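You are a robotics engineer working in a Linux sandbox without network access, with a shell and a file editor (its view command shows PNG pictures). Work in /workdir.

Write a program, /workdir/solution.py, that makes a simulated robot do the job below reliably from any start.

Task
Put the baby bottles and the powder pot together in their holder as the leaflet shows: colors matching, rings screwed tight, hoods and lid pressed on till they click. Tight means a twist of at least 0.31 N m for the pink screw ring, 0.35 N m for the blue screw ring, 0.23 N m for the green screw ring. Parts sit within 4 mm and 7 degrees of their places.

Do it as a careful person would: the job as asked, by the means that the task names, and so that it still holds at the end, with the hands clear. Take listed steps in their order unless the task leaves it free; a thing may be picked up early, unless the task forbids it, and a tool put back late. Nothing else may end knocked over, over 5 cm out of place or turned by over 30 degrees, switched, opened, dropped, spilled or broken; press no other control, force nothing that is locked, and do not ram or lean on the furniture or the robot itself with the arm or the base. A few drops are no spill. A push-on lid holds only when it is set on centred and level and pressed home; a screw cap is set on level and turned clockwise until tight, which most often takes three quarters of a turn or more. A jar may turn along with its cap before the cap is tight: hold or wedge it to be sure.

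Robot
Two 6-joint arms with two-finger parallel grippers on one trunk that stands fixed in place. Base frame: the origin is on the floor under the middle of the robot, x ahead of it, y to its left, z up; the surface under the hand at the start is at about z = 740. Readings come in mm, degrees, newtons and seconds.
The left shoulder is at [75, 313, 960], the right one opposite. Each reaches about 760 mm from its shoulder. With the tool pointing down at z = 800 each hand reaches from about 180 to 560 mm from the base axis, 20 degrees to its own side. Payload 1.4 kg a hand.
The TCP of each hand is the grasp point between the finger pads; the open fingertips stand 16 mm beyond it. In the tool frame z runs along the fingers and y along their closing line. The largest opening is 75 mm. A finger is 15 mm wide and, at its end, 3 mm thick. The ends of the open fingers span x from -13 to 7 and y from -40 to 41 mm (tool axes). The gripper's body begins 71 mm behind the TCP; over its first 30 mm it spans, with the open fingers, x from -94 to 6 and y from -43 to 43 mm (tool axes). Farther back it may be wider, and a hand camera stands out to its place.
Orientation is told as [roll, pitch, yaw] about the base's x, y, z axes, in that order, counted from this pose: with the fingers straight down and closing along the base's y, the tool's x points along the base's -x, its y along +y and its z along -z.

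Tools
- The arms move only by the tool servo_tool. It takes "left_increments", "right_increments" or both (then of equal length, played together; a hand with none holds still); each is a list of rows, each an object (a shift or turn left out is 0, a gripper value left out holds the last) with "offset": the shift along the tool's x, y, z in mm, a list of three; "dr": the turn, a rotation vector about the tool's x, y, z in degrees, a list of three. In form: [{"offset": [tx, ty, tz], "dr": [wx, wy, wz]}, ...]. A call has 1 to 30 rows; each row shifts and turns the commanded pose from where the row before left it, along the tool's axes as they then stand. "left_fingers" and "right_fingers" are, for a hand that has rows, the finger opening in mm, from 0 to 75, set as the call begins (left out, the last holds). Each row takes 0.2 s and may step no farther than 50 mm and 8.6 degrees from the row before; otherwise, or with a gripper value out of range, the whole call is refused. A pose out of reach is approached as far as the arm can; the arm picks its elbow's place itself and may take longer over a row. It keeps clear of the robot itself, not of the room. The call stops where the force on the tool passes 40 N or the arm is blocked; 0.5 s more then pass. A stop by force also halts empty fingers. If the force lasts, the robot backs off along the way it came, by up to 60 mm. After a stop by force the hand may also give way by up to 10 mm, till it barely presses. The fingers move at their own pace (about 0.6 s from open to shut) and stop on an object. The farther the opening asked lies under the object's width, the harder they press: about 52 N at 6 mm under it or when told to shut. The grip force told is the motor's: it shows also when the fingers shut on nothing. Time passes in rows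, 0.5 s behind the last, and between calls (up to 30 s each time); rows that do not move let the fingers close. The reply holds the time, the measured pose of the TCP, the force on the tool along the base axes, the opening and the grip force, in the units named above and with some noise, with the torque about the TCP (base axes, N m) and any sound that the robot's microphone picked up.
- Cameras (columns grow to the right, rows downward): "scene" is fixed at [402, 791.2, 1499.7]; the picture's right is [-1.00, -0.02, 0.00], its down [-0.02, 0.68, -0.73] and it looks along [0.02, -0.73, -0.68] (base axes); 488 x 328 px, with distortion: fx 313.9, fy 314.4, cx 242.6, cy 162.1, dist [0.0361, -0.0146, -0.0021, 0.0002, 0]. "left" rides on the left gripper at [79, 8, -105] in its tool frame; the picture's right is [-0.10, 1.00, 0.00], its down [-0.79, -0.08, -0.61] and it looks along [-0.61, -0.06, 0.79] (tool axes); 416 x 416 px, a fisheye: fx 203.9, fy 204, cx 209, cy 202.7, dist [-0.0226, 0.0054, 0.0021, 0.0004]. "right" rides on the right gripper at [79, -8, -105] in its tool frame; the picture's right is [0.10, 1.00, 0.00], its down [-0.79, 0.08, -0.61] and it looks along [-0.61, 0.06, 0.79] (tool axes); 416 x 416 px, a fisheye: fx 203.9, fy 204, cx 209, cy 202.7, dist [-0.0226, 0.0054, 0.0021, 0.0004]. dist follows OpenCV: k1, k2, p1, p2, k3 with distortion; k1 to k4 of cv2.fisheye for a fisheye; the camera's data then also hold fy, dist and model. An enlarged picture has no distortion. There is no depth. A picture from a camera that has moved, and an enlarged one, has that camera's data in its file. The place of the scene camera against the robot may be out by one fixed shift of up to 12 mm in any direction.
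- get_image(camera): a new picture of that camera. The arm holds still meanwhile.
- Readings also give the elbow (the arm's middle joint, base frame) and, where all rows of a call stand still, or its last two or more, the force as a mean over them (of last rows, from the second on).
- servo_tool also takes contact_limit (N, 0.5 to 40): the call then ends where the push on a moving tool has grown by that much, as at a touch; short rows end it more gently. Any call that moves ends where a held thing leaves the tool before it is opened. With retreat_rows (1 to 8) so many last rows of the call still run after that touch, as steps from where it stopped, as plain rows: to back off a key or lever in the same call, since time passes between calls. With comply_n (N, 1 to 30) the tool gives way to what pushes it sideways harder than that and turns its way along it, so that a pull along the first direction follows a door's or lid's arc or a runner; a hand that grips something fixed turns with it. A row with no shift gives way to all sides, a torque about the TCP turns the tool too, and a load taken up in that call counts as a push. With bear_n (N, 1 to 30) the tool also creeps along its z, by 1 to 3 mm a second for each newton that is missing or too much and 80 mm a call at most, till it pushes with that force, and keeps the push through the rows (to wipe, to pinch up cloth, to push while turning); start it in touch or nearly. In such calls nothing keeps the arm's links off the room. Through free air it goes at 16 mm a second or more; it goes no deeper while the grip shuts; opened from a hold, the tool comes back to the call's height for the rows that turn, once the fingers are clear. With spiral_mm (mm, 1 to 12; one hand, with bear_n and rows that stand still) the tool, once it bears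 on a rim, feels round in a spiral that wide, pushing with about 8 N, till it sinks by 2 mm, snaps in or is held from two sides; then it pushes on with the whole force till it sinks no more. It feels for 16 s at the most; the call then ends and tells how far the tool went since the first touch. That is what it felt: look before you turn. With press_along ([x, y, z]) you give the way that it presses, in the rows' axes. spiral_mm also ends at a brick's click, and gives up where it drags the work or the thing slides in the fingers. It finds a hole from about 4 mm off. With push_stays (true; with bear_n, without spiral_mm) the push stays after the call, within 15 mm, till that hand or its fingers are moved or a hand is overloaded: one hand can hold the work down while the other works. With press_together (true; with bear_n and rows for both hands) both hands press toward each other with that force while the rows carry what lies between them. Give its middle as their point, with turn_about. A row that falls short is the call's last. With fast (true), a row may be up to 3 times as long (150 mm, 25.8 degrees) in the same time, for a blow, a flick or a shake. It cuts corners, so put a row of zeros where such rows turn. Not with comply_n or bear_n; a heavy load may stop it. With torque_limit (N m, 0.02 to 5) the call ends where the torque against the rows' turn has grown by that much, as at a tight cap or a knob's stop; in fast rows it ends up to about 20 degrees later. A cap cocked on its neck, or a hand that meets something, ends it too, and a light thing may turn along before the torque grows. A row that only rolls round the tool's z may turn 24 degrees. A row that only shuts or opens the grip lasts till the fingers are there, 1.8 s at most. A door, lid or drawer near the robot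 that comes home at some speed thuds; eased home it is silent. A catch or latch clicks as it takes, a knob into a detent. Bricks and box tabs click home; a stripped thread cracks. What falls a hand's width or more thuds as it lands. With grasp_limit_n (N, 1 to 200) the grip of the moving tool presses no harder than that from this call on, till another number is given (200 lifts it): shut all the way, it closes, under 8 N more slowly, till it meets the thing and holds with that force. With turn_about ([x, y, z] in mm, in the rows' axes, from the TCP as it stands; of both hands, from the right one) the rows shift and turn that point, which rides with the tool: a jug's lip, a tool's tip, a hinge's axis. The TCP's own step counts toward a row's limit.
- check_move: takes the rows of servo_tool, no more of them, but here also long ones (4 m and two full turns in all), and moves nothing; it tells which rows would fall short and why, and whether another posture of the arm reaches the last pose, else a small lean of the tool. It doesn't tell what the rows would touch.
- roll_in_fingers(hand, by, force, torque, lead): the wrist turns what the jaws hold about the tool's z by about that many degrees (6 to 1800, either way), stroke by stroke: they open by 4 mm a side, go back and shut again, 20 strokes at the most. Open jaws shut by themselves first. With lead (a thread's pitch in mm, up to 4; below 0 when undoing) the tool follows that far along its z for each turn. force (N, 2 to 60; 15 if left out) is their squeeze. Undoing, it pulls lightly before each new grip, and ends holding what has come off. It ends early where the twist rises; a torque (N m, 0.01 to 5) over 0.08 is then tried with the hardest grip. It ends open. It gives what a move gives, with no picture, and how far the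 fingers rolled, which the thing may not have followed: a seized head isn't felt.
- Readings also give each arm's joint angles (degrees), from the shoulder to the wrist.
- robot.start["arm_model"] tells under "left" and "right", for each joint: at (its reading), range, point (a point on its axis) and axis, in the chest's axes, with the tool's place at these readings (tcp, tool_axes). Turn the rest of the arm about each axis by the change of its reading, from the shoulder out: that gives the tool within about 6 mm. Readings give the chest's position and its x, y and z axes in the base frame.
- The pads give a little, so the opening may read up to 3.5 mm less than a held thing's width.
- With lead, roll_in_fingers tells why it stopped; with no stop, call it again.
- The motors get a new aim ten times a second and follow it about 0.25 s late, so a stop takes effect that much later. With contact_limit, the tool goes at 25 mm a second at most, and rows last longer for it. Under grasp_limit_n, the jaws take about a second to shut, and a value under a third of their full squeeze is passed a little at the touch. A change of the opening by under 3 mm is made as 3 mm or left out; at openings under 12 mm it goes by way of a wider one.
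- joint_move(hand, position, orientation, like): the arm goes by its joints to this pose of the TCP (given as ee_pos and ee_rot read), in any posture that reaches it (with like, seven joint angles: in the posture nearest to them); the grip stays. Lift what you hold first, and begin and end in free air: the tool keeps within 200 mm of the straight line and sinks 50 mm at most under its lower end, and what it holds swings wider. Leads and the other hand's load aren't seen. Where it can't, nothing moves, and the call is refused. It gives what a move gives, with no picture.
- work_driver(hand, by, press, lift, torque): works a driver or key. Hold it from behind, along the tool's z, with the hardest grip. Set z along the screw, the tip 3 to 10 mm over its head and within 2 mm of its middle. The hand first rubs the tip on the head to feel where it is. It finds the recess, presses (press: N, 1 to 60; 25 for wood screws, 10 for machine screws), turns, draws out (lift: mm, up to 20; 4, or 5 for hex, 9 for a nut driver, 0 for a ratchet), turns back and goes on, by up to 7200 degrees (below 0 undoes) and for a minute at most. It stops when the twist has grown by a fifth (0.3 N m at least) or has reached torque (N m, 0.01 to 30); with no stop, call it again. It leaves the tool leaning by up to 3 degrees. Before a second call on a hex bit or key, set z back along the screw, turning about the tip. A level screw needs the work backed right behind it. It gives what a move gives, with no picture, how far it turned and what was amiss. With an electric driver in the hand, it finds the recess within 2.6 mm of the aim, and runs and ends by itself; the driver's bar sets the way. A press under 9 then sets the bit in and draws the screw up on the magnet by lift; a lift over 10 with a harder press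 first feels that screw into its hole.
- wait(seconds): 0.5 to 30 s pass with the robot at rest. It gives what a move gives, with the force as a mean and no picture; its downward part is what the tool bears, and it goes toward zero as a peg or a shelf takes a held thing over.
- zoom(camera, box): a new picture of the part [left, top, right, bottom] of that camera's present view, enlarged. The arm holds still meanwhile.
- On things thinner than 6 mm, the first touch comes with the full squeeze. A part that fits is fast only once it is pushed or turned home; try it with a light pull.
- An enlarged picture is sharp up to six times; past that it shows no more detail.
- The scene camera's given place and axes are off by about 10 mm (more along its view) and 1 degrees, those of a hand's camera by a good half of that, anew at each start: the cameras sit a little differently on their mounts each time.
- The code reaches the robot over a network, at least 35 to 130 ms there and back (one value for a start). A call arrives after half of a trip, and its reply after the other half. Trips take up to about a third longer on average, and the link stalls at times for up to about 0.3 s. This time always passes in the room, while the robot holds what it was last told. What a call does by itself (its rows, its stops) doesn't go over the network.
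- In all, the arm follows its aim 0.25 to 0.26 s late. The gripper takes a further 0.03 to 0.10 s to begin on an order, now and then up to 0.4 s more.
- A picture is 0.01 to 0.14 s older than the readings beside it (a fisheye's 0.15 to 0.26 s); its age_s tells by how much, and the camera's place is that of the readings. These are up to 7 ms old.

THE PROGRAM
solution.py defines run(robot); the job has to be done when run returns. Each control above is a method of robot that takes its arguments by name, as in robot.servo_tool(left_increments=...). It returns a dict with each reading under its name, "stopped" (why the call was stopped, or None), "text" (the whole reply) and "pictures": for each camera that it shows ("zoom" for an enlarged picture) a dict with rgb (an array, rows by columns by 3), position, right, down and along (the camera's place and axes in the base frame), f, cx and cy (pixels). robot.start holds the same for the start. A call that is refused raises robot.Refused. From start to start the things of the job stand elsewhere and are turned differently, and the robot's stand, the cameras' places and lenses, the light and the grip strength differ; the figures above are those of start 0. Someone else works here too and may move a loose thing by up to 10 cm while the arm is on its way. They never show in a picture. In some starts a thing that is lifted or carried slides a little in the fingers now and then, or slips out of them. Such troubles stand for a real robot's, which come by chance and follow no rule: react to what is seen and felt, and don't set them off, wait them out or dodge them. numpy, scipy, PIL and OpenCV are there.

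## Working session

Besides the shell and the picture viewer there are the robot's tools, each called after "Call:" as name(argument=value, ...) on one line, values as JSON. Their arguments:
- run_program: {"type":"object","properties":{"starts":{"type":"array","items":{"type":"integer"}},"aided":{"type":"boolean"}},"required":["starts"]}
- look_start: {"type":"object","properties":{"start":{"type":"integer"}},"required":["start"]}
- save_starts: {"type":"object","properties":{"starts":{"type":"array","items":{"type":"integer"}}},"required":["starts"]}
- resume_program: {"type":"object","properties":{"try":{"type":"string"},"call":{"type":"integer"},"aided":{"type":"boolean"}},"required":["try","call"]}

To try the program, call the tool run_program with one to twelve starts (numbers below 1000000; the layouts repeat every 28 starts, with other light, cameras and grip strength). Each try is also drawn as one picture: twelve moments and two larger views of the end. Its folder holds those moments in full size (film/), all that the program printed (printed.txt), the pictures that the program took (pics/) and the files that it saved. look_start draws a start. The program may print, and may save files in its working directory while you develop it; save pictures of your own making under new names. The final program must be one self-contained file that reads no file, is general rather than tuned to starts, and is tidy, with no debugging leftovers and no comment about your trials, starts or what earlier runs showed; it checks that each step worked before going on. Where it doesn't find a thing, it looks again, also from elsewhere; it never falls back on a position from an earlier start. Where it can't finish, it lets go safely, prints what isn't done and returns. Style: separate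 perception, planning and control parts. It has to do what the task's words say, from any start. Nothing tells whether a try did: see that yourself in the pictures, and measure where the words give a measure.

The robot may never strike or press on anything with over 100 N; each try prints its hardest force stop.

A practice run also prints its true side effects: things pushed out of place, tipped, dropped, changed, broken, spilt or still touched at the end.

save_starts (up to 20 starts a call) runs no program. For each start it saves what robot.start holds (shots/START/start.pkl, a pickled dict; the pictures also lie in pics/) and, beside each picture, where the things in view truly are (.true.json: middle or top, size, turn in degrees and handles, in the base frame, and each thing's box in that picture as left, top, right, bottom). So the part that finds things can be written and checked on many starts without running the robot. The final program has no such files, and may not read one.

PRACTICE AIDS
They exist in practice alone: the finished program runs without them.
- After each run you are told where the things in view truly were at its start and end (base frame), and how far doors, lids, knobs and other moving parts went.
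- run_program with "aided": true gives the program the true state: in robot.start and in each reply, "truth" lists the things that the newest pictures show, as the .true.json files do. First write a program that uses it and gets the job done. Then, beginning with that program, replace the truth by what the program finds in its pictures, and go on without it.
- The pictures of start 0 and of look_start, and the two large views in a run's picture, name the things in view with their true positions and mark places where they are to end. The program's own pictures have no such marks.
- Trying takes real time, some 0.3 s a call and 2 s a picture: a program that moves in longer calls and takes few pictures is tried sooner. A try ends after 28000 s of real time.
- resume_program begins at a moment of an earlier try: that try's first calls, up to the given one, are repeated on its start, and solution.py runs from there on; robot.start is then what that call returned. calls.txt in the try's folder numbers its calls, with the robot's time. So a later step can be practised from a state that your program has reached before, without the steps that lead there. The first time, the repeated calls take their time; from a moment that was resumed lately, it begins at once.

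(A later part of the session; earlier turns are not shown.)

```bash
cd /workdir; cat src/h_plan.py
```

```text
# =============================================================================
# Planning
# =============================================================================

SPINS = np.arange(0.0, 360.0, 10.0)
BODY_FRONT = 115.0
BLOCKER_COST = 8.0
HOP_COST = 3.0
WEDGE = 14.0
TWIST = 40.0


@dataclass
class Handling:
    """How a kind of part is gripped and set in its place."""
    height: float   # of the grip on the part's axis
    depth: float    # of the grip beyond the TCP
    floor: float    # the height on the part that the fingertips stay over
    width: float
    opening: float
    force: float
    early: float    # how far over its last height it is let go
    gate: float     # how far over that it has to be centred
    lift: float     # how far over that it is clear of its stack
    ease: float     # the lean of the tool that begins to make setting it in place harder
    leans: tuple = ((-60, 70),)

    def __post_init__(self):
        self.lean = np.concatenate([np.arange(low, high + 1, 2.5) for low, high in self.leans])
        lean = self.lean[:, None] + 0 * SPINS
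        tip = (FINGERTIP - self.depth) * np.cos(np.radians(lean)) + 8.0 * np.abs(np.sin(np.radians(lean)))
        height = np.maximum(self.height, self.floor + tip)
        self.grasps = pose(height[..., None] * Z, tool_rotation(SPINS, lean)) @ pose(-self.depth * Z)


HANDLING = {
    "bottle": Handling(72.0, 8.0, 0.0, 51.3, 68, 40, 0.0, 30, 55, 28),
    "pot": Handling(40.0, 8.0, 30.0, 51.5, 68, 40, 0.0, 30, 55, 28),
    "vent": Handling(88.5, 8.0, 0.0, 33.5, 48, 22, 12.0, 0, 95, 40, ((-110, 135),)),
    "teat": Handling(9.0, 10.5, 6.0, 26.6, 44, 10, 0.0, 14, 40, 20),
    "ring": Handling(7.0, 10.5, 2.5, 51.3, 66, 45, 6.4, 16, 62, 18),
    "hood": Handling(24.0, 6.0, 10.0, 50.3, 66, 59, 0.0, 13, 56, 18),
    "lid": Handling(7.0, 10.5, 2.5, 51.3, 66, 59, 0.0, 13, 40, 18),
    "well": Handling(12.0, 8.0, 5.0, 63.7, 74, 59, 0.0, 0, 45, 45),
}
# Grips that only serve to bring a part out of a tight or a far place: a vent's tube, a ring's collar, a teat's tip.
SPARE_GRIPS = {
    "vent": Handling(48.0, 11.5, 0.0, 7.2, 24, 22, 0.0, 0, 0, 45, ((-135, -65), (82.5, 135))),
    "ring": Handling(18.0, 12.5, 13.8, 43.0, 58, 25, 0.0, 0, 0, 45),
    "teat": Handling(29.0, 11.0, 0.0, 10.0, 32, 8, 0.0, 0, 0, 45),
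}


class Mishap(Exception):
    """A step did not go as planned."""


@dataclass
class Carry:
    """One hand takes a part and sets it down. grasp is the tool in the part's frame, end the tool's last pose."""
    hand: str
    part: Part
    handling: Handling
    grasp: np.ndarray
    goal: Part
    end: np.ndarray
    cost: float


@dataclass
class Hold:
    """A part in a hand. inside is its pose in tool axes, origin its pose before it was taken."""
    hand: str
    part: Part
    handling: Handling
    inside: np.ndarray
    origin: np.ndarray

    @property
    def skin(self):
        """The load's surface in tool axes; a well stands for the whole holder."""
        along_holder = WELL_OFFSETS - WELL_OFFSETS[WELL_ORDER.index(self.part.colour)] if self.part.kind == "well" else [0]
        return np.vstack([apply(self.inside, self.part.shape.skin + offset * X) for offset in along_holder])


def approach_height(part):
    """How far over its grasp the open fingers are clear of a part."""
    handling = HANDLING[part.kind]
    if part.axis[2] < 0.9:
        return max(45.0, part.shape.radius + 36)
    return max(handling.lift, 45.0, part.shape.height - handling.height + 22)


def strain(points):
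    """A quick guess, for each hand, of how awkward it is to work at points on the table."""
    radius = np.array([length(flat(points - arm_base(hand))) for hand in SIDE])
    return (np.maximum(radius - 440, 0) / 90) ** 2 + (np.maximum(290 - radius, 0) / 60) ** 2


def cheapest(costs):
    return min(own.min() for own in costs.values())


def longest_run(flags):
    """First index and length of the longest run of true flags round a circle."""
    twice = np.r_[flags, flags]
    return max(((i, int(np.argmin(np.r_[twice[i:i + len(flags)], False]))) for i in range(len(flags))),
               key=lambda run: run[1])


def paced(hand, route, speed):
    """Joint angles along a route, one set for each row of at most speed mm."""
    knots = np.linspace(0, len(route) - 1, 24 * (len(route) - 1) + 1)
    fine = np.stack([np.interp(knots, np.arange(len(route)), column) for column in route.T], 1)
    poses = forward(hand, fine)
    steps = inverse(poses[:-1]) @ poses[1:]
    cost = np.maximum(length(steps[:, :3, 3]), 6.0 * length(turn_vector(steps[:, :3, :3])))
    done = np.r_[0, np.cumsum(cost + 1e-6)]
    count = int(np.ceil(done[-1] / speed))
    count += min(count - 1, 2)
    pace = np.minimum(np.minimum(np.arange(1, count + 1), np.arange(count, 0, -1)), 3.0)
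    marks = np.cumsum(pace) / pace.sum() * done[-1]
    return np.stack([np.interp(marks, done, column) for column in fine.T], 1)


class Planner:
    """Chooses grasps, resting places and ways for the arms. site holds the wells as they are to stand."""

    def __init__(self, models, room, parts):
        self.models, self.room, self.parts = models, room, parts
        self.site = self.wells
        self.front = min(part.centre[0] for part in parts)

    @property
    def wells(self):
        return [part for part in self.parts if part.kind == "well"]

    def others(self, *parts):
        return [other for other in self.parts if other not in parts]

    def moving_with(self, part):
        return self.wells if part.kind == "well" else [part]

    def stack(self, well):
        return [well] + sorted((p for p in self.parts if p.well is well), key=lambda p: STEPS.index(p.kind))

    def later(self, part, well):
        """What will stand round a part when its turn comes."""
        step = STEPS.index(part.kind)
        stacks = [Part(kind, own.colour, pose()).seated(own) for own in self.site for kind in STACKS[own.colour]
                  if STEPS.index(kind) < step + (own is not well)]
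        return self.site + stacks + [p for p in self.others(part) if p.loose and STEPS.index(p.kind) >= step]

    def gaps(self, hand, q, opening, obstacles, load=np.zeros((0, 3))):
        """How far the arm and its load stay from the table, the robot's body, the room and each obstacle."""
        middles, radii = gripper_balls(hand, opening)
        tools, joints = self.models[hand].tool(q), arm_chain(hand, q)[1]
        forearm = joints[:, 3:4] + np.array([[0.0], [0.25], [0.5]]) * (joints[:, 2:3] - joints[:, 3:4])
        points = np.concatenate([forearm, apply(tools, np.vstack([middles, load]))], 1)
        radii = np.r_[np.full(3, 38.0), radii, np.zeros(len(load))]
        gaps = np.full((3 + len(obstacles), len(q)), 99.0)
        gaps[0] = (points[..., 2] - TABLE - radii).min(1)
        gaps[1] = (points[..., 0] - BODY_FRONT - radii)[:, 3:].min(1)
        gaps[2] = (self.room.distance(points) - radii).min(1)
        for row, part in zip(gaps[3:], obstacles):
            near = (length(points[:, ::3] - part.centre) < 150).any(1)
            row[near] = (part.shape.distance(apply(inverse(part.pose), points[near])) - radii).min(1)
        return gaps

    def rate(self, hand, tools, lift, opening, obstacles, ease, grace=0.0):
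        """The cost of working at each tool pose, coming down from lift mm above it; inf where that can't be.

        grace narrows the margins, so that a plan need not be given up for a small correction.
        """
        q, high = (self.models[hand].joints(shifted(tools, height * Z)) for height in (0.0, lift))
        room = np.minimum(joint_room(q), joint_room(high)) + grace / 2
        fit = (room > 2.5) & (np.minimum(q[..., 2], high[..., 2]) > 21 - grace) & (np.abs(tools[..., 2, 1]) < 0.65)
        costs = np.full(fit.shape, np.inf)
        if fit.any():
            q, gaps = q[fit], self.gaps(hand, q[fit], opening, obstacles) + grace
            price = np.r_[np.inf, np.inf, [BLOCKER_COST if part.loose else np.inf for part in obstacles]]
            costs[fit] = ((angle_between(tools[fit][:, :3, 2], -Z) / ease) ** 2 + 6 * tools[fit][:, 2, 1] ** 2
                          + 1.5 * ramp(room[fit], 14, 2) ** 2 + 2 * ramp(q[:, 2], 55, 21) ** 2
                          + 0.3 * (q[:, 5] / 90) ** 2 + 2 * (ramp(gaps[1:], 16, 2) ** 2).sum(0)
                          + np.where(gaps[1:] < 2, price[:, None], 0).sum(0) + np.where(gaps[0] < 1.5, np.inf, 0))
        return costs

    def picks(self, part, obstacles, grips=HANDLING):
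        """For each hand, the costs of taking the part or of setting it down there, by lean and spin."""
        handling = grips[part.kind]
        tools = part.frame @ handling.grasps
        if part.kind == "well":
            tools[:, SPINS % 180 != 90] = np.nan
        return {hand: self.rate(hand, tools, approach_height(part), handling.opening, obstacles, 45) for hand in SIDE}

    def seats(self, goal, obstacles):
        handling = HANDLING[goal.kind]
        tools = shifted(goal.frame @ handling.grasps, handling.early * Z)
        return {hand: self.rate(hand, tools, handling.lift, handling.opening, obstacles, handling.ease)
                for hand in SIDE}

    def still_fits(self, carry):
        """Whether a carry's grasp can be taken as things now stand."""
        part, opening = carry.part, carry.handling.opening
        obstacles = [p.at(p.pose, fixed=True) for p in self.others(*self.moving_with(part))]
        return np.isfinite(self.rate(carry.hand, (part.frame @ carry.grasp)[None], 30.0, opening, obstacles, 45, 3.0)[0])

    def stance(self, hold, goal, now):
        """The tool pose that sets a held part down at its goal, not far from the pose now; None if there is none."""
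        handling, spins = hold.handling, np.arange(0.0, 1 if goal.kind == "well" else 360, 5.0)
        tools = goal.frame @ pose(rotation=about(2, spins)) @ inverse(hold.inside)
        tips = apply(tools[0], gripper_balls(hold.hand, handling.width)[0])[:, 2].min()
        tools = shifted(tools, Z * (handling.early if goal.well else np.clip(TABLE + 2 - tips, 0, 8)))
        obstacles = [p.at(p.pose, fixed=True) for p in self.others(*self.moving_with(hold.part))]
        lift, ease = (handling.lift, handling.ease) if goal.well else (30.0, 45)
        costs = self.rate(hold.hand, tools, lift, handling.opening, obstacles, ease, 3.0)
        costs += angle_between(tools[:, :3, 0], now[:3, 0]) / 120
        return tools[costs.argmin()] if np.isfinite(costs.min()) else None

    def refuge(self, hold, now):
        """A tool pose that puts a held part back where it was, or else on a free place of the table."""
        part = hold.part.at(hold.origin)
        places = [[part]] if part.skin[:, 2].min() < TABLE + 12 else []
        if part.loose:
            places = itertools.chain(places, itertools.islice(self.resting_places(hold.part, None, np.zeros((0, 3))), 60))
        stances = (self.stance(hold, rest, now) for ways in places for rest in ways)
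        return next((tool for tool in stances if tool is not None), None)

    def viewpoint(self, hold, hover, top):
        """A tool pose near hover from which the camera looks down on a stack's top, past what the hand holds."""
        model, gripper = self.models[hold.hand], gripper_blocks(hold.handling.width)
        offsets = [radius * direction(SPINS[::3]) + height * Z for radius, height in ((52, 5), (52, 40), (30, 40))]
        tools = shifted(hover, np.vstack(offsets + [5 * Z]))
        q, rim = model.joints(tools), top.centre + (top.shape.radius + 4) * direction(SPINS[::2])
        gaps = self.gaps(hold.hand, np.nan_to_num(q), hold.handling.width, self.others(hold.part), hold.skin).min(0)
        costs = 3 * ramp(joint_room(q), 8, 0) + 99 * (joint_room(q) < 0) + 20 * ramp(gaps, 16, 0) ** 2
        for index, tool in enumerate(tools):
            camera = tool @ model.mount
            sight = top.centre - camera[:3, 3]
            bodies = [(block, tool) for block in gripper] + [(hold.part.shape, tool @ hold.inside)]
            costs[index] += (6 * occluded(camera[:3, 3], rim, bodies).mean() + (tool - hover)[2, 3] / 60
                             + ((angle_between(sight, -Z) - 14) / 22) ** 2 + (angle_between(sight, camera[:3, 2]) / 45) ** 4)
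        return tools[costs.argmin()]

    @staticmethod
    def join(part, picks, goal, places, grips=HANDLING):
        """The best carry. Both ends share the lean; only for the holder they share the spin, too."""
        handling, options = grips[part.kind], []
        for hand in SIDE:
            rest = places[hand] if part.kind == "well" else places[hand].min(1, keepdims=True)
            total = picks[hand] + rest
            lean, spin = np.unravel_index(total.argmin(), total.shape)
            last = spin if part.kind == "well" else places[hand][lean].argmin()
            end = shifted(goal.frame @ handling.grasps[lean, last], handling.early * Z * bool(goal.well))
            options.append(Carry(hand, part, handling, handling.grasps[lean, spin], goal, end, total[lean, spin]))
        return min(options, key=lambda carry: carry.cost)

    def resting_places(self, part, well, reserved):
        """Free places on the table for a part on its way to a well, the most promising first."""
        spots = np.array(box(np.arange(self.front, 620, 22.0), np.arange(-500, 501, 22.0), [TABLE]))
        taken = np.vstack([other.skin for other in self.others(part) + self.site] + [reserved])
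        margin = np.minimum(length(flat(spots[:, None] - taken)).min(1), self.room.space(spots) + 6) - part.shape.reach
        promise = ((strain(part.centre)[:, None] + 0.4 * strain(spots)).min(0) + length(spots - part.centre) / 600
                   + (strain((well or part).foot)[:, None] + strain(spots)).min(0) + 2 * ramp(margin, 70, 15) ** 2)
        promise[(margin < 18) | (length(flat(spots - part.centre)) < 45) & (part.kind != "vent")] = np.inf
        while np.isfinite(promise.min()):
            spot = spots[promise.argmin()]
            promise[length(spots - spot) < 40] = np.inf
            if part.kind != "vent":
                yield [part.at(pose(spot))]
                continue
            ways = [part.at(resting_pose(spot - 87 * direction(a), a, *USUAL_RESTS["vent"][0])) for a in SPINS[::2]]
            yield [way for way in ways if self.room.space(way.skin).min() > 10
                   and length(flat(way.skin[:, None] - taken)).min() > 14]

    def hop(self, part, reserved=np.zeros((0, 3))):
        """The carry to a resting place from which the part gets to its well best, at the cost of both."""
        well, others = self.well_for(part), self.others(part)
        grips, picks = HANDLING, self.picks(part, others)
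        if part.kind in SPARE_GRIPS and cheapest(self.picks(part, others, SPARE_GRIPS)) + 3 < cheapest(picks):
            grips, picks = SPARE_GRIPS, self.picks(part, others, SPARE_GRIPS)
        later, goal = self.later(part, well), part.seated(well)
        seats, options = self.seats(goal, later), []
        for ways in itertools.islice(self.resting_places(part, well, reserved), 50 * np.isfinite(cheapest(picks))):
            for rest in ways:
                carry = self.join(part, picks, rest, self.picks(rest, others, grips), grips)
                if np.isfinite(carry.cost):
                    carry.cost += min(self.join(rest, self.picks(rest, later), goal, seats).cost, 15.0)
                    options.append(carry)
            if len(options) >= (40 if part.kind == "vent" else 10):
                break
        return min(options, key=lambda carry: carry.cost, default=None)

    def well_for(self, part):
        """The well that a loose part is meant for; of like parts, the one farthest left gets the left well."""
        alike = sorted((p for p in self.parts if p.loose and p.name == part.name), key=lambda p: p.centre[1])
        filled = [p.well.colour for p in self.parts if p.kind == part.kind and p.well]
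        wells = sorted((w for w in self.site if part.suits(w) and w.colour not in filled), key=lambda w: w.foot[1])
        return wells[alike.index(part)]

    def unblocked(self, carry, depth=0):
        """The carry itself or, where a loose part is in its way, the carry that takes that one aside."""
        if carry is None or not np.isfinite(carry.cost) or depth > 3:
            raise Mishap("there is no way to take it")
        obstacles = [part for part in self.others(carry.part) if part.loose]
        tools = np.array([carry.part.frame @ carry.grasp, carry.end])
        opening = carry.handling.opening
        gaps = self.gaps(carry.hand, self.models[carry.hand].joints(tools), opening, obstacles)[3:].min(1)
        if gaps.min(initial=99) >= 2:
            return carry
        blocker = obstacles[gaps.argmin()]
        reserved = apply(tools, gripper_balls(carry.hand, opening)[0]).reshape(-1, 3)
        return self.unblocked(self.hop(blocker, reserved), depth + 1)

    def next_carry(self, part, hops):
        """The next carry on a loose part's way into the holder; hops tells how many it has had."""
        well, others = self.well_for(part), self.others(part)
        picks, goal = self.picks(part, others), part.seated(well)
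        carry = self.join(part, picks, goal, self.seats(goal, others))
        if carry.cost > HOP_COST * (1 + hops) + cheapest(picks) or np.isinf(carry.cost):
            hop = self.hop(part)
            if hop and hop.cost + HOP_COST * (1 + hops) < carry.cost:
                carry = hop
        return self.unblocked(carry)

    def rescue(self):
        """A carry that brings out a part which could not be taken once the holder is filled, if there is one."""
        for part in (p for p in self.parts if p.loose):
            well = self.well_for(part)
            later = cheapest(self.picks(part, self.later(part, well)))
            if later > 5 and later > 2 + cheapest(self.picks(part, self.others(part))):
                return self.unblocked(self.hop(part))
        return None

    def site_costs(self, feet):
        """For holders whose wells stand at the given feet, a guess of what the job would cost."""
        radius = np.array([length(flat(feet - arm_base(hand))) for hand in SIDE])
        screwing = ((np.maximum(radius - 440, 0) / 45) ** 2 + (np.maximum(290 - radius, 0) / 30) ** 2).min(0)
        costs = screwing[:, :3].sum(1) + 3 * (ramp(self.room.distance(feet + 60 * Z), 130, 50) ** 2).sum(1)
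        for part in (p for p in self.parts if p.loose):
            there = strain(feet[:, WELL_ORDER.index(self.well_for(part).colour)])
            direct = (np.maximum(strain(part.centre)[:, None], there) + 2 * there).min(0)
            costs += np.minimum(direct, HOP_COST + strain(part.centre).min() + 2 * there.min(0))
            gap = length(flat(feet[:, :, None] - part.skin[::3])).min((1, 2)) - 50
            costs += HOP_COST * np.where(gap < 6, 1.0, 0.2 * ramp(gap, 50, 6))
        return costs

    def holder_carry(self):
        """Chooses where the holder is to stand and tells the next carry toward that; none if it stands well."""
        wells = self.site = self.wells
        poses = np.array(box(np.arange(self.front, 540, 15.0), np.arange(-300, 301, 20.0), np.arange(-180, 180, 10.0)))
        feet = flat(poses)[:, None] + WELL_OFFSETS[:, None] * direction(poses[:, 2:]) + wells[0].foot[2] * Z
        swing = np.abs(wrap(poses[:, 2] - heading(wells[0].pose[:3, 0])))
        keep = (self.room.space(feet).min(1) > 48) & (swing < 115) & (feet[..., 0].min(1) >= self.front)
        costs = self.site_costs(feet[keep]) + 2 * HOP_COST + swing[keep] / 60
        staying = self.site_costs(np.array([[well.foot for well in wells]]))[0]
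        picks = {index: self.picks(wells[index], self.others(*wells)) for index in (1, 2)}
        for place in poses[keep][np.argsort(costs)[:min(200, np.sum(costs < staying))]]:
            site = holder_wells(flat(place), place[2])
            in_way = [part for part in self.others(*wells)
                      if min(length(flat(part.skin - well.foot)).min() for well in site) < 56]
            rest = [part for part in self.others(*wells, *in_way)]
            carry = min((self.join(wells[i], picks[i], site[i], self.picks(site[i], rest)) for i in picks),
                        key=lambda option: option.cost)
            if np.isfinite(carry.cost):
                self.site = site
                if not in_way:
                    return self.unblocked(carry)
                return self.unblocked(self.hop(in_way[0]))
        return None

    @staticmethod
    def detours(start, goal):
        """Ways between two sets of joint angles, from the straight one to those that rise or draw the arm in."""
        up = np.array([0, -1, 0, 1, 0, 0])
        rises = sorted(itertools.product((0, 6, 13, 22), repeat=2), key=sum)
        for first, second in rises:
            yield [start + first * up, goal + second * up]
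        for drawn_in in ([10, 90, 70], [-8, 85, 80]):
            for first, second in rises:
                middle = [np.r_[q[0], drawn_in, 90, q[5]] for q in (start, goal)]
                yield [start + first * up, *middle, goal + second * up]

    def route(self, hand, start, goal, opening, obstacles, load, upright=None):
        """Joint angles on the clearest way through the air. upright is an axis of the tool that has to stay so."""
        model, best = self.models[hand], (-np.inf, None)
        for knots in self.detours(start, goal):
            knots = np.clip(knots, JOINT_MIN + 1, JOINT_MAX - 1)
            path = np.vstack([start, paced(hand, np.vstack([start, knots, goal]), 20.0)])
            tools = model.tool(path)
            if upright is not None:
                level = model.joints(turned(tools, align(tools[:, :3, :3] @ upright, Z), tools[:, :3, 3]))[1:-1]
                path[1:-1] = np.where(joint_room(level)[:, None] > 0, level, path[1:-1])
            gaps = self.gaps(hand, path, opening, obstacles, load)
            gone = np.r_[0, np.cumsum(length(np.diff(tools[:, :3, 3], axis=0)))]
            wanted = np.minimum(gaps[:, :1] + 0.1 * gone, gaps[:, -1:] + 0.1 * (gone[-1] - gone)).clip(max=25)
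            score = (gaps - wanted).min() + 3
            if score > best[0] + 1:
                best = (score, path[1:])
            if score >= 0:
                break
        return best[1]

    def stroke(self, ring, hands=SIDE):
        """The hand and the tool poses of the best clockwise stroke round a ring, and the ring's wedging grip."""
        handling, options = HANDLING["ring"], []
        tools = ring.frame @ handling.grasps[np.isin(handling.lean, np.arange(0, 46, 5))]
        obstacles = [part for part in self.others(ring) if part.well is not ring.well]
        for hand in hands:
            wedge = self.wedge(hand, ring, tools, obstacles)
            for row, costs in zip(tools, self.rate(hand, tools, 50.0, handling.opening, obstacles, 20)):
                first, count = longest_run(costs < min(costs.min() + 3, BLOCKER_COST))
                run = (first + np.arange(count))[::-1][:19] % len(SPINS)
                if count > 4 and np.isfinite(wedge[0]):
                    options.append((600 / (10 * len(run) - 10) + costs[run].mean() + wedge[0], hand, row[run], *wedge[1:]))
        if not options:
            raise Mishap("there is no room to turn it")
        return min(options, key=lambda option: option[0])[1:]

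    def wedge(self, hand, ring, tools, obstacles):
        """The cost of the best way to jam a bottle in its well, the grip on its ring and the axis to lean it about.

        It leans along the holder, so that this can't tip, and the fingers close that way, so that it can't swing.
        """
        foot, options, lengthwise = ring.well.foot, [], ring.well.pose[:3, 0]
        grips = tools[np.abs(wrap(2 * (heading(tools[..., :3, 1]) - heading(lengthwise) - TWIST / 2))) <= 30]
        upright = self.rate(hand, grips, 50.0, HANDLING["ring"].opening, obstacles, 25)
        for sign in (1, -1):
            axis, costs = sign * np.cross(Z, lengthwise), upright + 2.0 * (sign < 0)
            for twist in (0, -TWIST):
                leaning = turned(grips, turn(WEDGE * axis) @ about(2, twist), foot)
                q = self.models[hand].joints(leaning)
                gaps = self.gaps(hand, np.nan_to_num(q), HANDLING["ring"].width, obstacles).min(0)
                costs = costs + 3 * ramp(gaps, 6, -6) + ramp(joint_room(q), 12, 0) + np.where(joint_room(q) < 0, np.inf, 0)
            options.append((costs.min(), grips[costs.argmin()], axis))
        return min(options, key=lambda option: option[0])
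```

```bash
cd /workdir; cat src/i_control.py src/g_closeup.py
```

```text
# =============================================================================
# Control
# =============================================================================

def read_pose(reply, hand):
    rotation = Rotation.from_euler("xyz", reply[hand + "_ee_rot"], degrees=True).as_matrix()
    return pose(reply[hand + "_ee_pos"], rotation @ DOWN)


def read_joints(reply, hand):
    """The joint angles, sharpened by the finer reading of the TCP."""
    q = np.delete(np.array(reply[hand + "_joint angles"], float), 2)
    told, reckoned = read_pose(reply, hand), forward(hand, q)
    miss = np.r_[told[:3, 3] - reckoned[:3, 3], turn_vector(told[:3, :3] @ reckoned[:3, :3].T)]
    weight = 1 / np.array([0.1, 0.1, 0.1, 0.07, 0.07, 0.07])
    slope = weight[:, None] * jacobian(hand, q)
    return q + np.linalg.solve(slope.T @ slope + np.eye(6) / 0.06 ** 2, slope.T @ (weight * miss))


def steps_between(poses):
    """The steps from pose to pose, cut up where they are too long for a row."""
    steps = []
    for step in inverse(poses[:-1]) @ poses[1:]:
        count = int(max(length(step[:3, 3]) / 49.0, length(turn_vector(step[:3, :3])) / 8.5)) + 1
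        marks = blend(pose(), step, np.linspace(0, 1, count + 1))
        steps += list(inverse(marks[:-1]) @ marks[1:])
    return steps


class Arm:
    """One arm with its readings. Friction makes each joint trail its command, which is made up for here."""

    def __init__(self, body, hand):
        self.body, self.hand = body, hand
        picture = body.reply["pictures"][hand]
        self.lens = Lens(picture)
        self.model = ArmModel(hand, inverse(read_pose(body.reply, hand)) @ camera_pose(picture))
        self.q, self.command = read_joints(body.reply, hand), None
        self.slack, self.droop = np.zeros(6), np.zeros(6)
        self.trail = np.array([0.25, 0.7, 0.4, 0.55, 0.45, 0.5])

    @property
    def tool(self):
        return self.model.tool(self.q, self.slack)

    @property
    def opening(self):
        return self.reading("gripper_width")

    @property
    def aim(self):
        """The joint angles that the motors are now told to hold."""
        q = inverse_kinematics(self.hand, self.command)
        return np.where(np.isnan(q), self.q, q)

    def reading(self, name):
        return self.body.reply[f"{self.hand}_{name}"]

    def note(self, way):
        q = read_joints(self.body.reply, self.hand)
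        self.slack = np.where(way != 0, way, np.clip(self.slack + (q - self.q) / 0.3, -1, 1))
        self.q = q

    def learn(self, way):
        surprise = np.clip(self.aim - self.q - self.droop - self.trail * way, -0.8, 0.8) * (way != 0)
        self.droop += 0.15 * surprise
        self.trail = np.clip(self.trail + 0.15 * surprise * way, 0.1, 1.3)

    def relax(self):
        """After a stop or a push the commanded pose is not known; this sets it to the measured one."""
        if self.command is None:
            self.command = read_pose(self.body.reply, self.hand)
            self.body.call("joint_move", hand=self.hand, position=self.reading("ee_pos"),
                           orientation=self.reading("ee_rot"), like=self.reading("joint angles"))

    def steps(self, route, speed):
        """The steps of the commanded pose that lead the joints along a route, and the way that each last moves."""
        self.relax()
        path = paced(self.hand, np.vstack([self.q, route]), speed)
        ways, way, turning = [], np.zeros(6), self.q.copy()
        for q in path:
            moved = (np.abs(q - turning) > 0.12) | ((q - turning) * way > 0)
            way = np.where(moved, np.sign(q - turning), way)
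            turning = np.where(moved, q, turning)
            ways.append(way)
        aims = np.clip(path + self.droop + self.trail * np.array(ways), JOINT_MIN, JOINT_MAX)
        return steps_between(np.concatenate([self.command[None], forward(self.hand, aims)])), way

    def move(self, route, speed=40.0, **options):
        return self.body.move({self.hand: route}, speed, **options)

    def line(self, *tools, speed=22.0, **options):
        """Moves the tool straight from pose to pose; tells why it stopped, if it did."""
        ends = [self.tool, *tools]
        path = self.model.joints(np.concatenate([blend(a, b, np.linspace(0.2, 1, 5)) for a, b in zip(ends, tools)]))
        if joint_room(path).min() < -2:
            raise Mishap("it is out of reach")
        return self.move(path, speed, **options)

    def centre(self, point, target, within):
        """Brings a point in tool axes over a target with the wrist's joints, which have the least friction."""
        for _ in range(3):
            miss = (target - apply(self.tool, point))[:2]
            if length(miss) < within:
                break
            self.relax()
            slope = jacobian(self.hand, self.q, apply(forward(self.hand, self.q), point))[:2, 3:5]
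            change = np.clip(np.linalg.solve(slope.T @ slope + 0.2 * np.eye(2), slope.T @ miss), -1.5, 1.5)
            way = np.r_[0, 0, 0, np.sign(change) * (np.abs(change) > 0.1), 0]
            goal = np.where(way != 0, self.q + np.r_[0, 0, 0, change, 0] + self.droop + self.trail * way, self.aim)
            run_up = goal - way * (2 * self.trail + 0.9)
            commands = forward(self.hand, np.array([self.aim, run_up, run_up, (run_up + goal) / 2, goal]))
            self.body.play({self.hand: steps_between(commands)}, {self.hand: way})

    def hold(self, rows, **options):
        return self.body.play({self.hand: rows * [pose()]}, **options)

    def open(self, width):
        self.relax()
        self.hold(2, **{self.hand + "_fingers": float(width)})

    def shut(self, force):
        self.hold(6, grasp_limit_n=force, **{self.hand + "_fingers": 0})

    def bear(self, force, steps, **options):
        """Makes steps while the tool pushes straight down with a force; tells why it stopped, if it did."""
        return self.body.play({self.hand: steps}, bear_n=force, press_along=(-self.tool[2, :3]).tolist(), **options)

    def swing(self, rotation, point, pace, **options):
        """Turns the commanded pose about a point, both in tool axes, by pace degrees a row; any push stays."""
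        count = int(np.ceil(length(rotation) / pace))
        steps = count * [turned(pose(), turn(rotation / count), point)]
        return self.body.play({self.hand: steps + [pose()]}, **options)

    def picture(self):
        return Picture(self.body.call("get_image", camera=self.hand)["pictures"][self.hand], self)

    def enlarged(self, region):
        return self.body.call("zoom", camera=self.hand, box=region)["pictures"]["zoom"]

    def close_up(self, parts, margin):
        return Picture(self.enlarged(framing(self.lens, self.tool @ self.model.mount, parts, margin)), self)


class Body:
    """The robot's controls, with the state of both arms kept up to date. sounds is all that it has heard."""

    def __init__(self, robot):
        self.robot, self.reply, self.sounds = robot, robot.start, []
        self.arms = {hand: Arm(self, hand) for hand in SIDE}

    def call(self, control, ways=None, **arguments):
        try:
            reply = getattr(self.robot, control)(**arguments)
        except self.robot.Refused as refusal:
            raise Mishap(f"a call was refused ({refusal})") from refusal
        if reply.get("heard"):
            self.sounds.append(str(reply["heard"]))
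        if "left_ee_pos" in reply:
            self.reply = reply
            for hand, arm in self.arms.items():
                arm.note((ways or {}).get(hand, np.zeros(6)))
        return reply

    def play(self, steps, ways=None, **options):
        """Plays a list of steps for each moving hand; tells why it stopped, if it did."""
        count = max(len(own) for own in steps.values())
        for first in range(0, count, 30):
            chunks = {hand: [*own, *count * [pose()]][first:min(first + 30, count)] for hand, own in steps.items()}
            rows = {hand + "_increments": [{"offset": step[:3, 3].tolist(), "dr": turn_vector(step[:3, :3]).tolist()}
                                           for step in chunk] for hand, chunk in chunks.items()}
            stopped = self.call("servo_tool", ways, **rows, **options)["stopped"]
            for hand, chunk in chunks.items():
                arm = self.arms[hand]
                known = arm.command is not None and not stopped and "bear_n" not in options
                arm.command = np.linalg.multi_dot([arm.command, *chunk]) if known else None
            if stopped:
                return stopped
        return None

    def move(self, routes, speed=40.0, **options):
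        """Moves each hand through its list of joint angles, easing in and out; tells why it stopped, if it did."""
        steps, ways = {}, {}
        for hand, route in routes.items():
            steps[hand], ways[hand] = self.arms[hand].steps(route, speed)
        stopped = self.play(steps, ways, **options)
        if not stopped:
            for hand in routes:
                self.arms[hand].learn(ways[hand])
        return stopped


# =============================================================================
# Perception: close looks and things that have moved
# =============================================================================

def framing(lens, camera, parts, margin):
    """The square of a camera's view that holds the parts, with a margin in mm."""
    points = apply(inverse(camera), np.vstack([part.skin for part in parts]))
    pixels = lens.project(points)
    low, high = pixels.min(0), pixels.max(0)
    half = np.clip(max(high - low) / 2 + margin * lens.focal[0] / length(points.mean(0)), 35, 130)
    middle = np.clip((low + high) / 2, half, lens.size - half)
    return np.round(np.r_[middle - half, middle + half]).astype(int).tolist()


def grounded(part):
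    """The part's pose, put on the table if it is seen in it or barely over it."""
    gap = part.skin[:, 2].min() - TABLE
    return shifted(part.pose, -gap * Z) if gap < 4 else part.pose


def shift_all(parts, motion):
    for part in parts:
        part.pose = motion @ part.pose


def level_part(motion, point):
    """What a motion does within the table's plane, at a point."""
    return shifted(turned(pose(), about(2, heading(motion[:3, 0])), point), flat(apply(motion, point) - point))


def fit_tilted(picture, part, others, search, spread, tilt, axes=np.eye(3), pivot=None):
    """The part as it is fitted with the given freedom, and the score of that."""
    fit = fit_parts(picture, [part], search, spread, tilt, others, axes, pivot)
    found = part.at(fit.motion @ part.pose)
    return found, float(np.sqrt(fit.quality * overlap(picture, found, others)))


def fit_held(picture, part):
    """The part as it truly sits between the fingers, where it may have slid and swung. A teat may be squashed."""
    axes, pivot = picture.tool[:3, :3], apply(picture.tool, 8.0 * Z)
    across = axes[:, 1] @ part.pose[:3, :3]
    gives = (0.0, 0.17) if part.kind == "teat" else (0.0,)

    def fitted(angle, search, spread, swing):
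        options = []
        for squash in (pose(rotation=np.eye(3) - give * np.outer(across, across)) for give in gives):
            guess = part.at(turned(part.pose, turn(angle * axes[:, 1]), pivot) @ squash)
            found, score = fit_tilted(picture, guess, (), search, spread, swing, axes, pivot)
            options.append((part.at(found.pose @ np.linalg.inv(squash)), score))
        return max(options, key=lambda option: option[1])

    best = fitted(0, 6.0, (3, 1, 2), (2, 5, 5) if part.kind == "vent" else (0.7, 3, 0.7))
    for angle in (0, -12, 12, -26, 26):
        if best[1] < 0.6:
            found, score = fitted(angle, 16.0, (10, 1, 10), (2, 6, 2))
            best = max(best, (found, score - 0.08), key=lambda option: option[1])
    return best


def rim_search(picture, wells):
    """The motion that best lays the wells' rims on their colours, within a hand's width of where they were."""
    cell, middle, azimuth = 4.0, np.mean([well.foot for well in wells], 0), heading(wells[0].pose[:3, 0])
    line = cell * np.arange(-70, 71)
    pixels = picture.pixels(middle + np.reshape(box(line, line, [wells[0].shape.height]), (len(line), -1, 3)))
    rim = (np.abs(np.hypot(*np.indices((19, 19)) - 9) * cell - 30) < 2.6).astype(np.float32)
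    moves = np.array(box(line[42:-42], line[42:-42], np.arange(-60.0, 61.0, 3.0)))
    scores = 0.0
    for well, offset in zip(wells, WELL_OFFSETS):
        match = cv2.filter2D(sample(picture.paint(well), pixels) * picture.lens.covers(pixels), -1, rim)
        at = np.round((moves + offset * direction(azimuth + moves[:, 2]))[:, :2] / cell).astype(int) + 70
        scores = scores + match[at[:, 0], at[:, 1]]
    move = moves[scores.argmax()]
    return shifted(turned(pose(), about(2, move[2]), middle), flat(move))


def follow_holder(picture, fixed, others):
    """Moves the wells and what is in them to where the picture shows them; tells if they may be lost."""
    wells = [part for part in fixed if part.kind == "well"]
    middle = np.mean([well.foot for well in wells], 0)

    def fitted(motion):
        moved = [part.at(motion @ part.pose) for part in fixed]
        fit = fit_parts(picture, [p for p in moved if p.kind == "well"], 9.0, (15, 15, 2), (0, 0, 4),
                        others + [p for p in moved if p.kind != "well"])
        return fit.quality, level_part(fit.motion @ motion, middle)

    shown = sum(outline(picture, well, others + [p for p in fixed if p is not well]).share
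                for well in wells if length(well.foot - picture.eye) < 430 and picture.sees(well.centre, -20))
    if shown < 1.2:
        return False
    quality, motion = fitted(pose())
    if quality < 0.45:
        second = fitted(rim_search(picture, wells))
        quality, motion = second if second[0] > quality + 0.12 else (quality, motion)
    if quality > 0.4:
        shift_all(fixed, motion)
    return quality < 0.25


def follow_part(picture, part, others):
    """Moves a loose part to where the picture shows it; tells if it is gone from its place to nowhere in view."""
    if (length(part.centre - picture.eye) > 430 or not picture.sees(part.centre, 15)
            or outline(picture, part, others).share < 0.7):
        return False
    best = judge(picture, part, 8.0, others, 2.0)
    if best.score < 0.45:
        near = [s for s in detect(picture, [(part.kind, part.colour)], others, True)
                if length(s.part.centre - part.centre) < 150 and s.score > max(0.55, best.score + 0.2)]
        best = max([best] + near, key=lambda sighting: sighting.score)
    if best.score > 0.55 and length(flat(best.part.centre - part.centre)) > 5:
        part.pose = grounded(best.part)
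    return best.score < 0.15


def review(picture, parts, carried):
    """Brings the parts' places up to date with a wide picture, and tells which ones it misses."""
    fixed = [part for part in parts if not part.loose and part not in carried]
    gone = fixed if fixed and follow_holder(picture, fixed, [p for p in parts if p not in fixed]) else []
    return gone + [part for part in parts if part.loose and part not in carried
                   and follow_part(picture, part, [p for p in parts if p is not part])]
```

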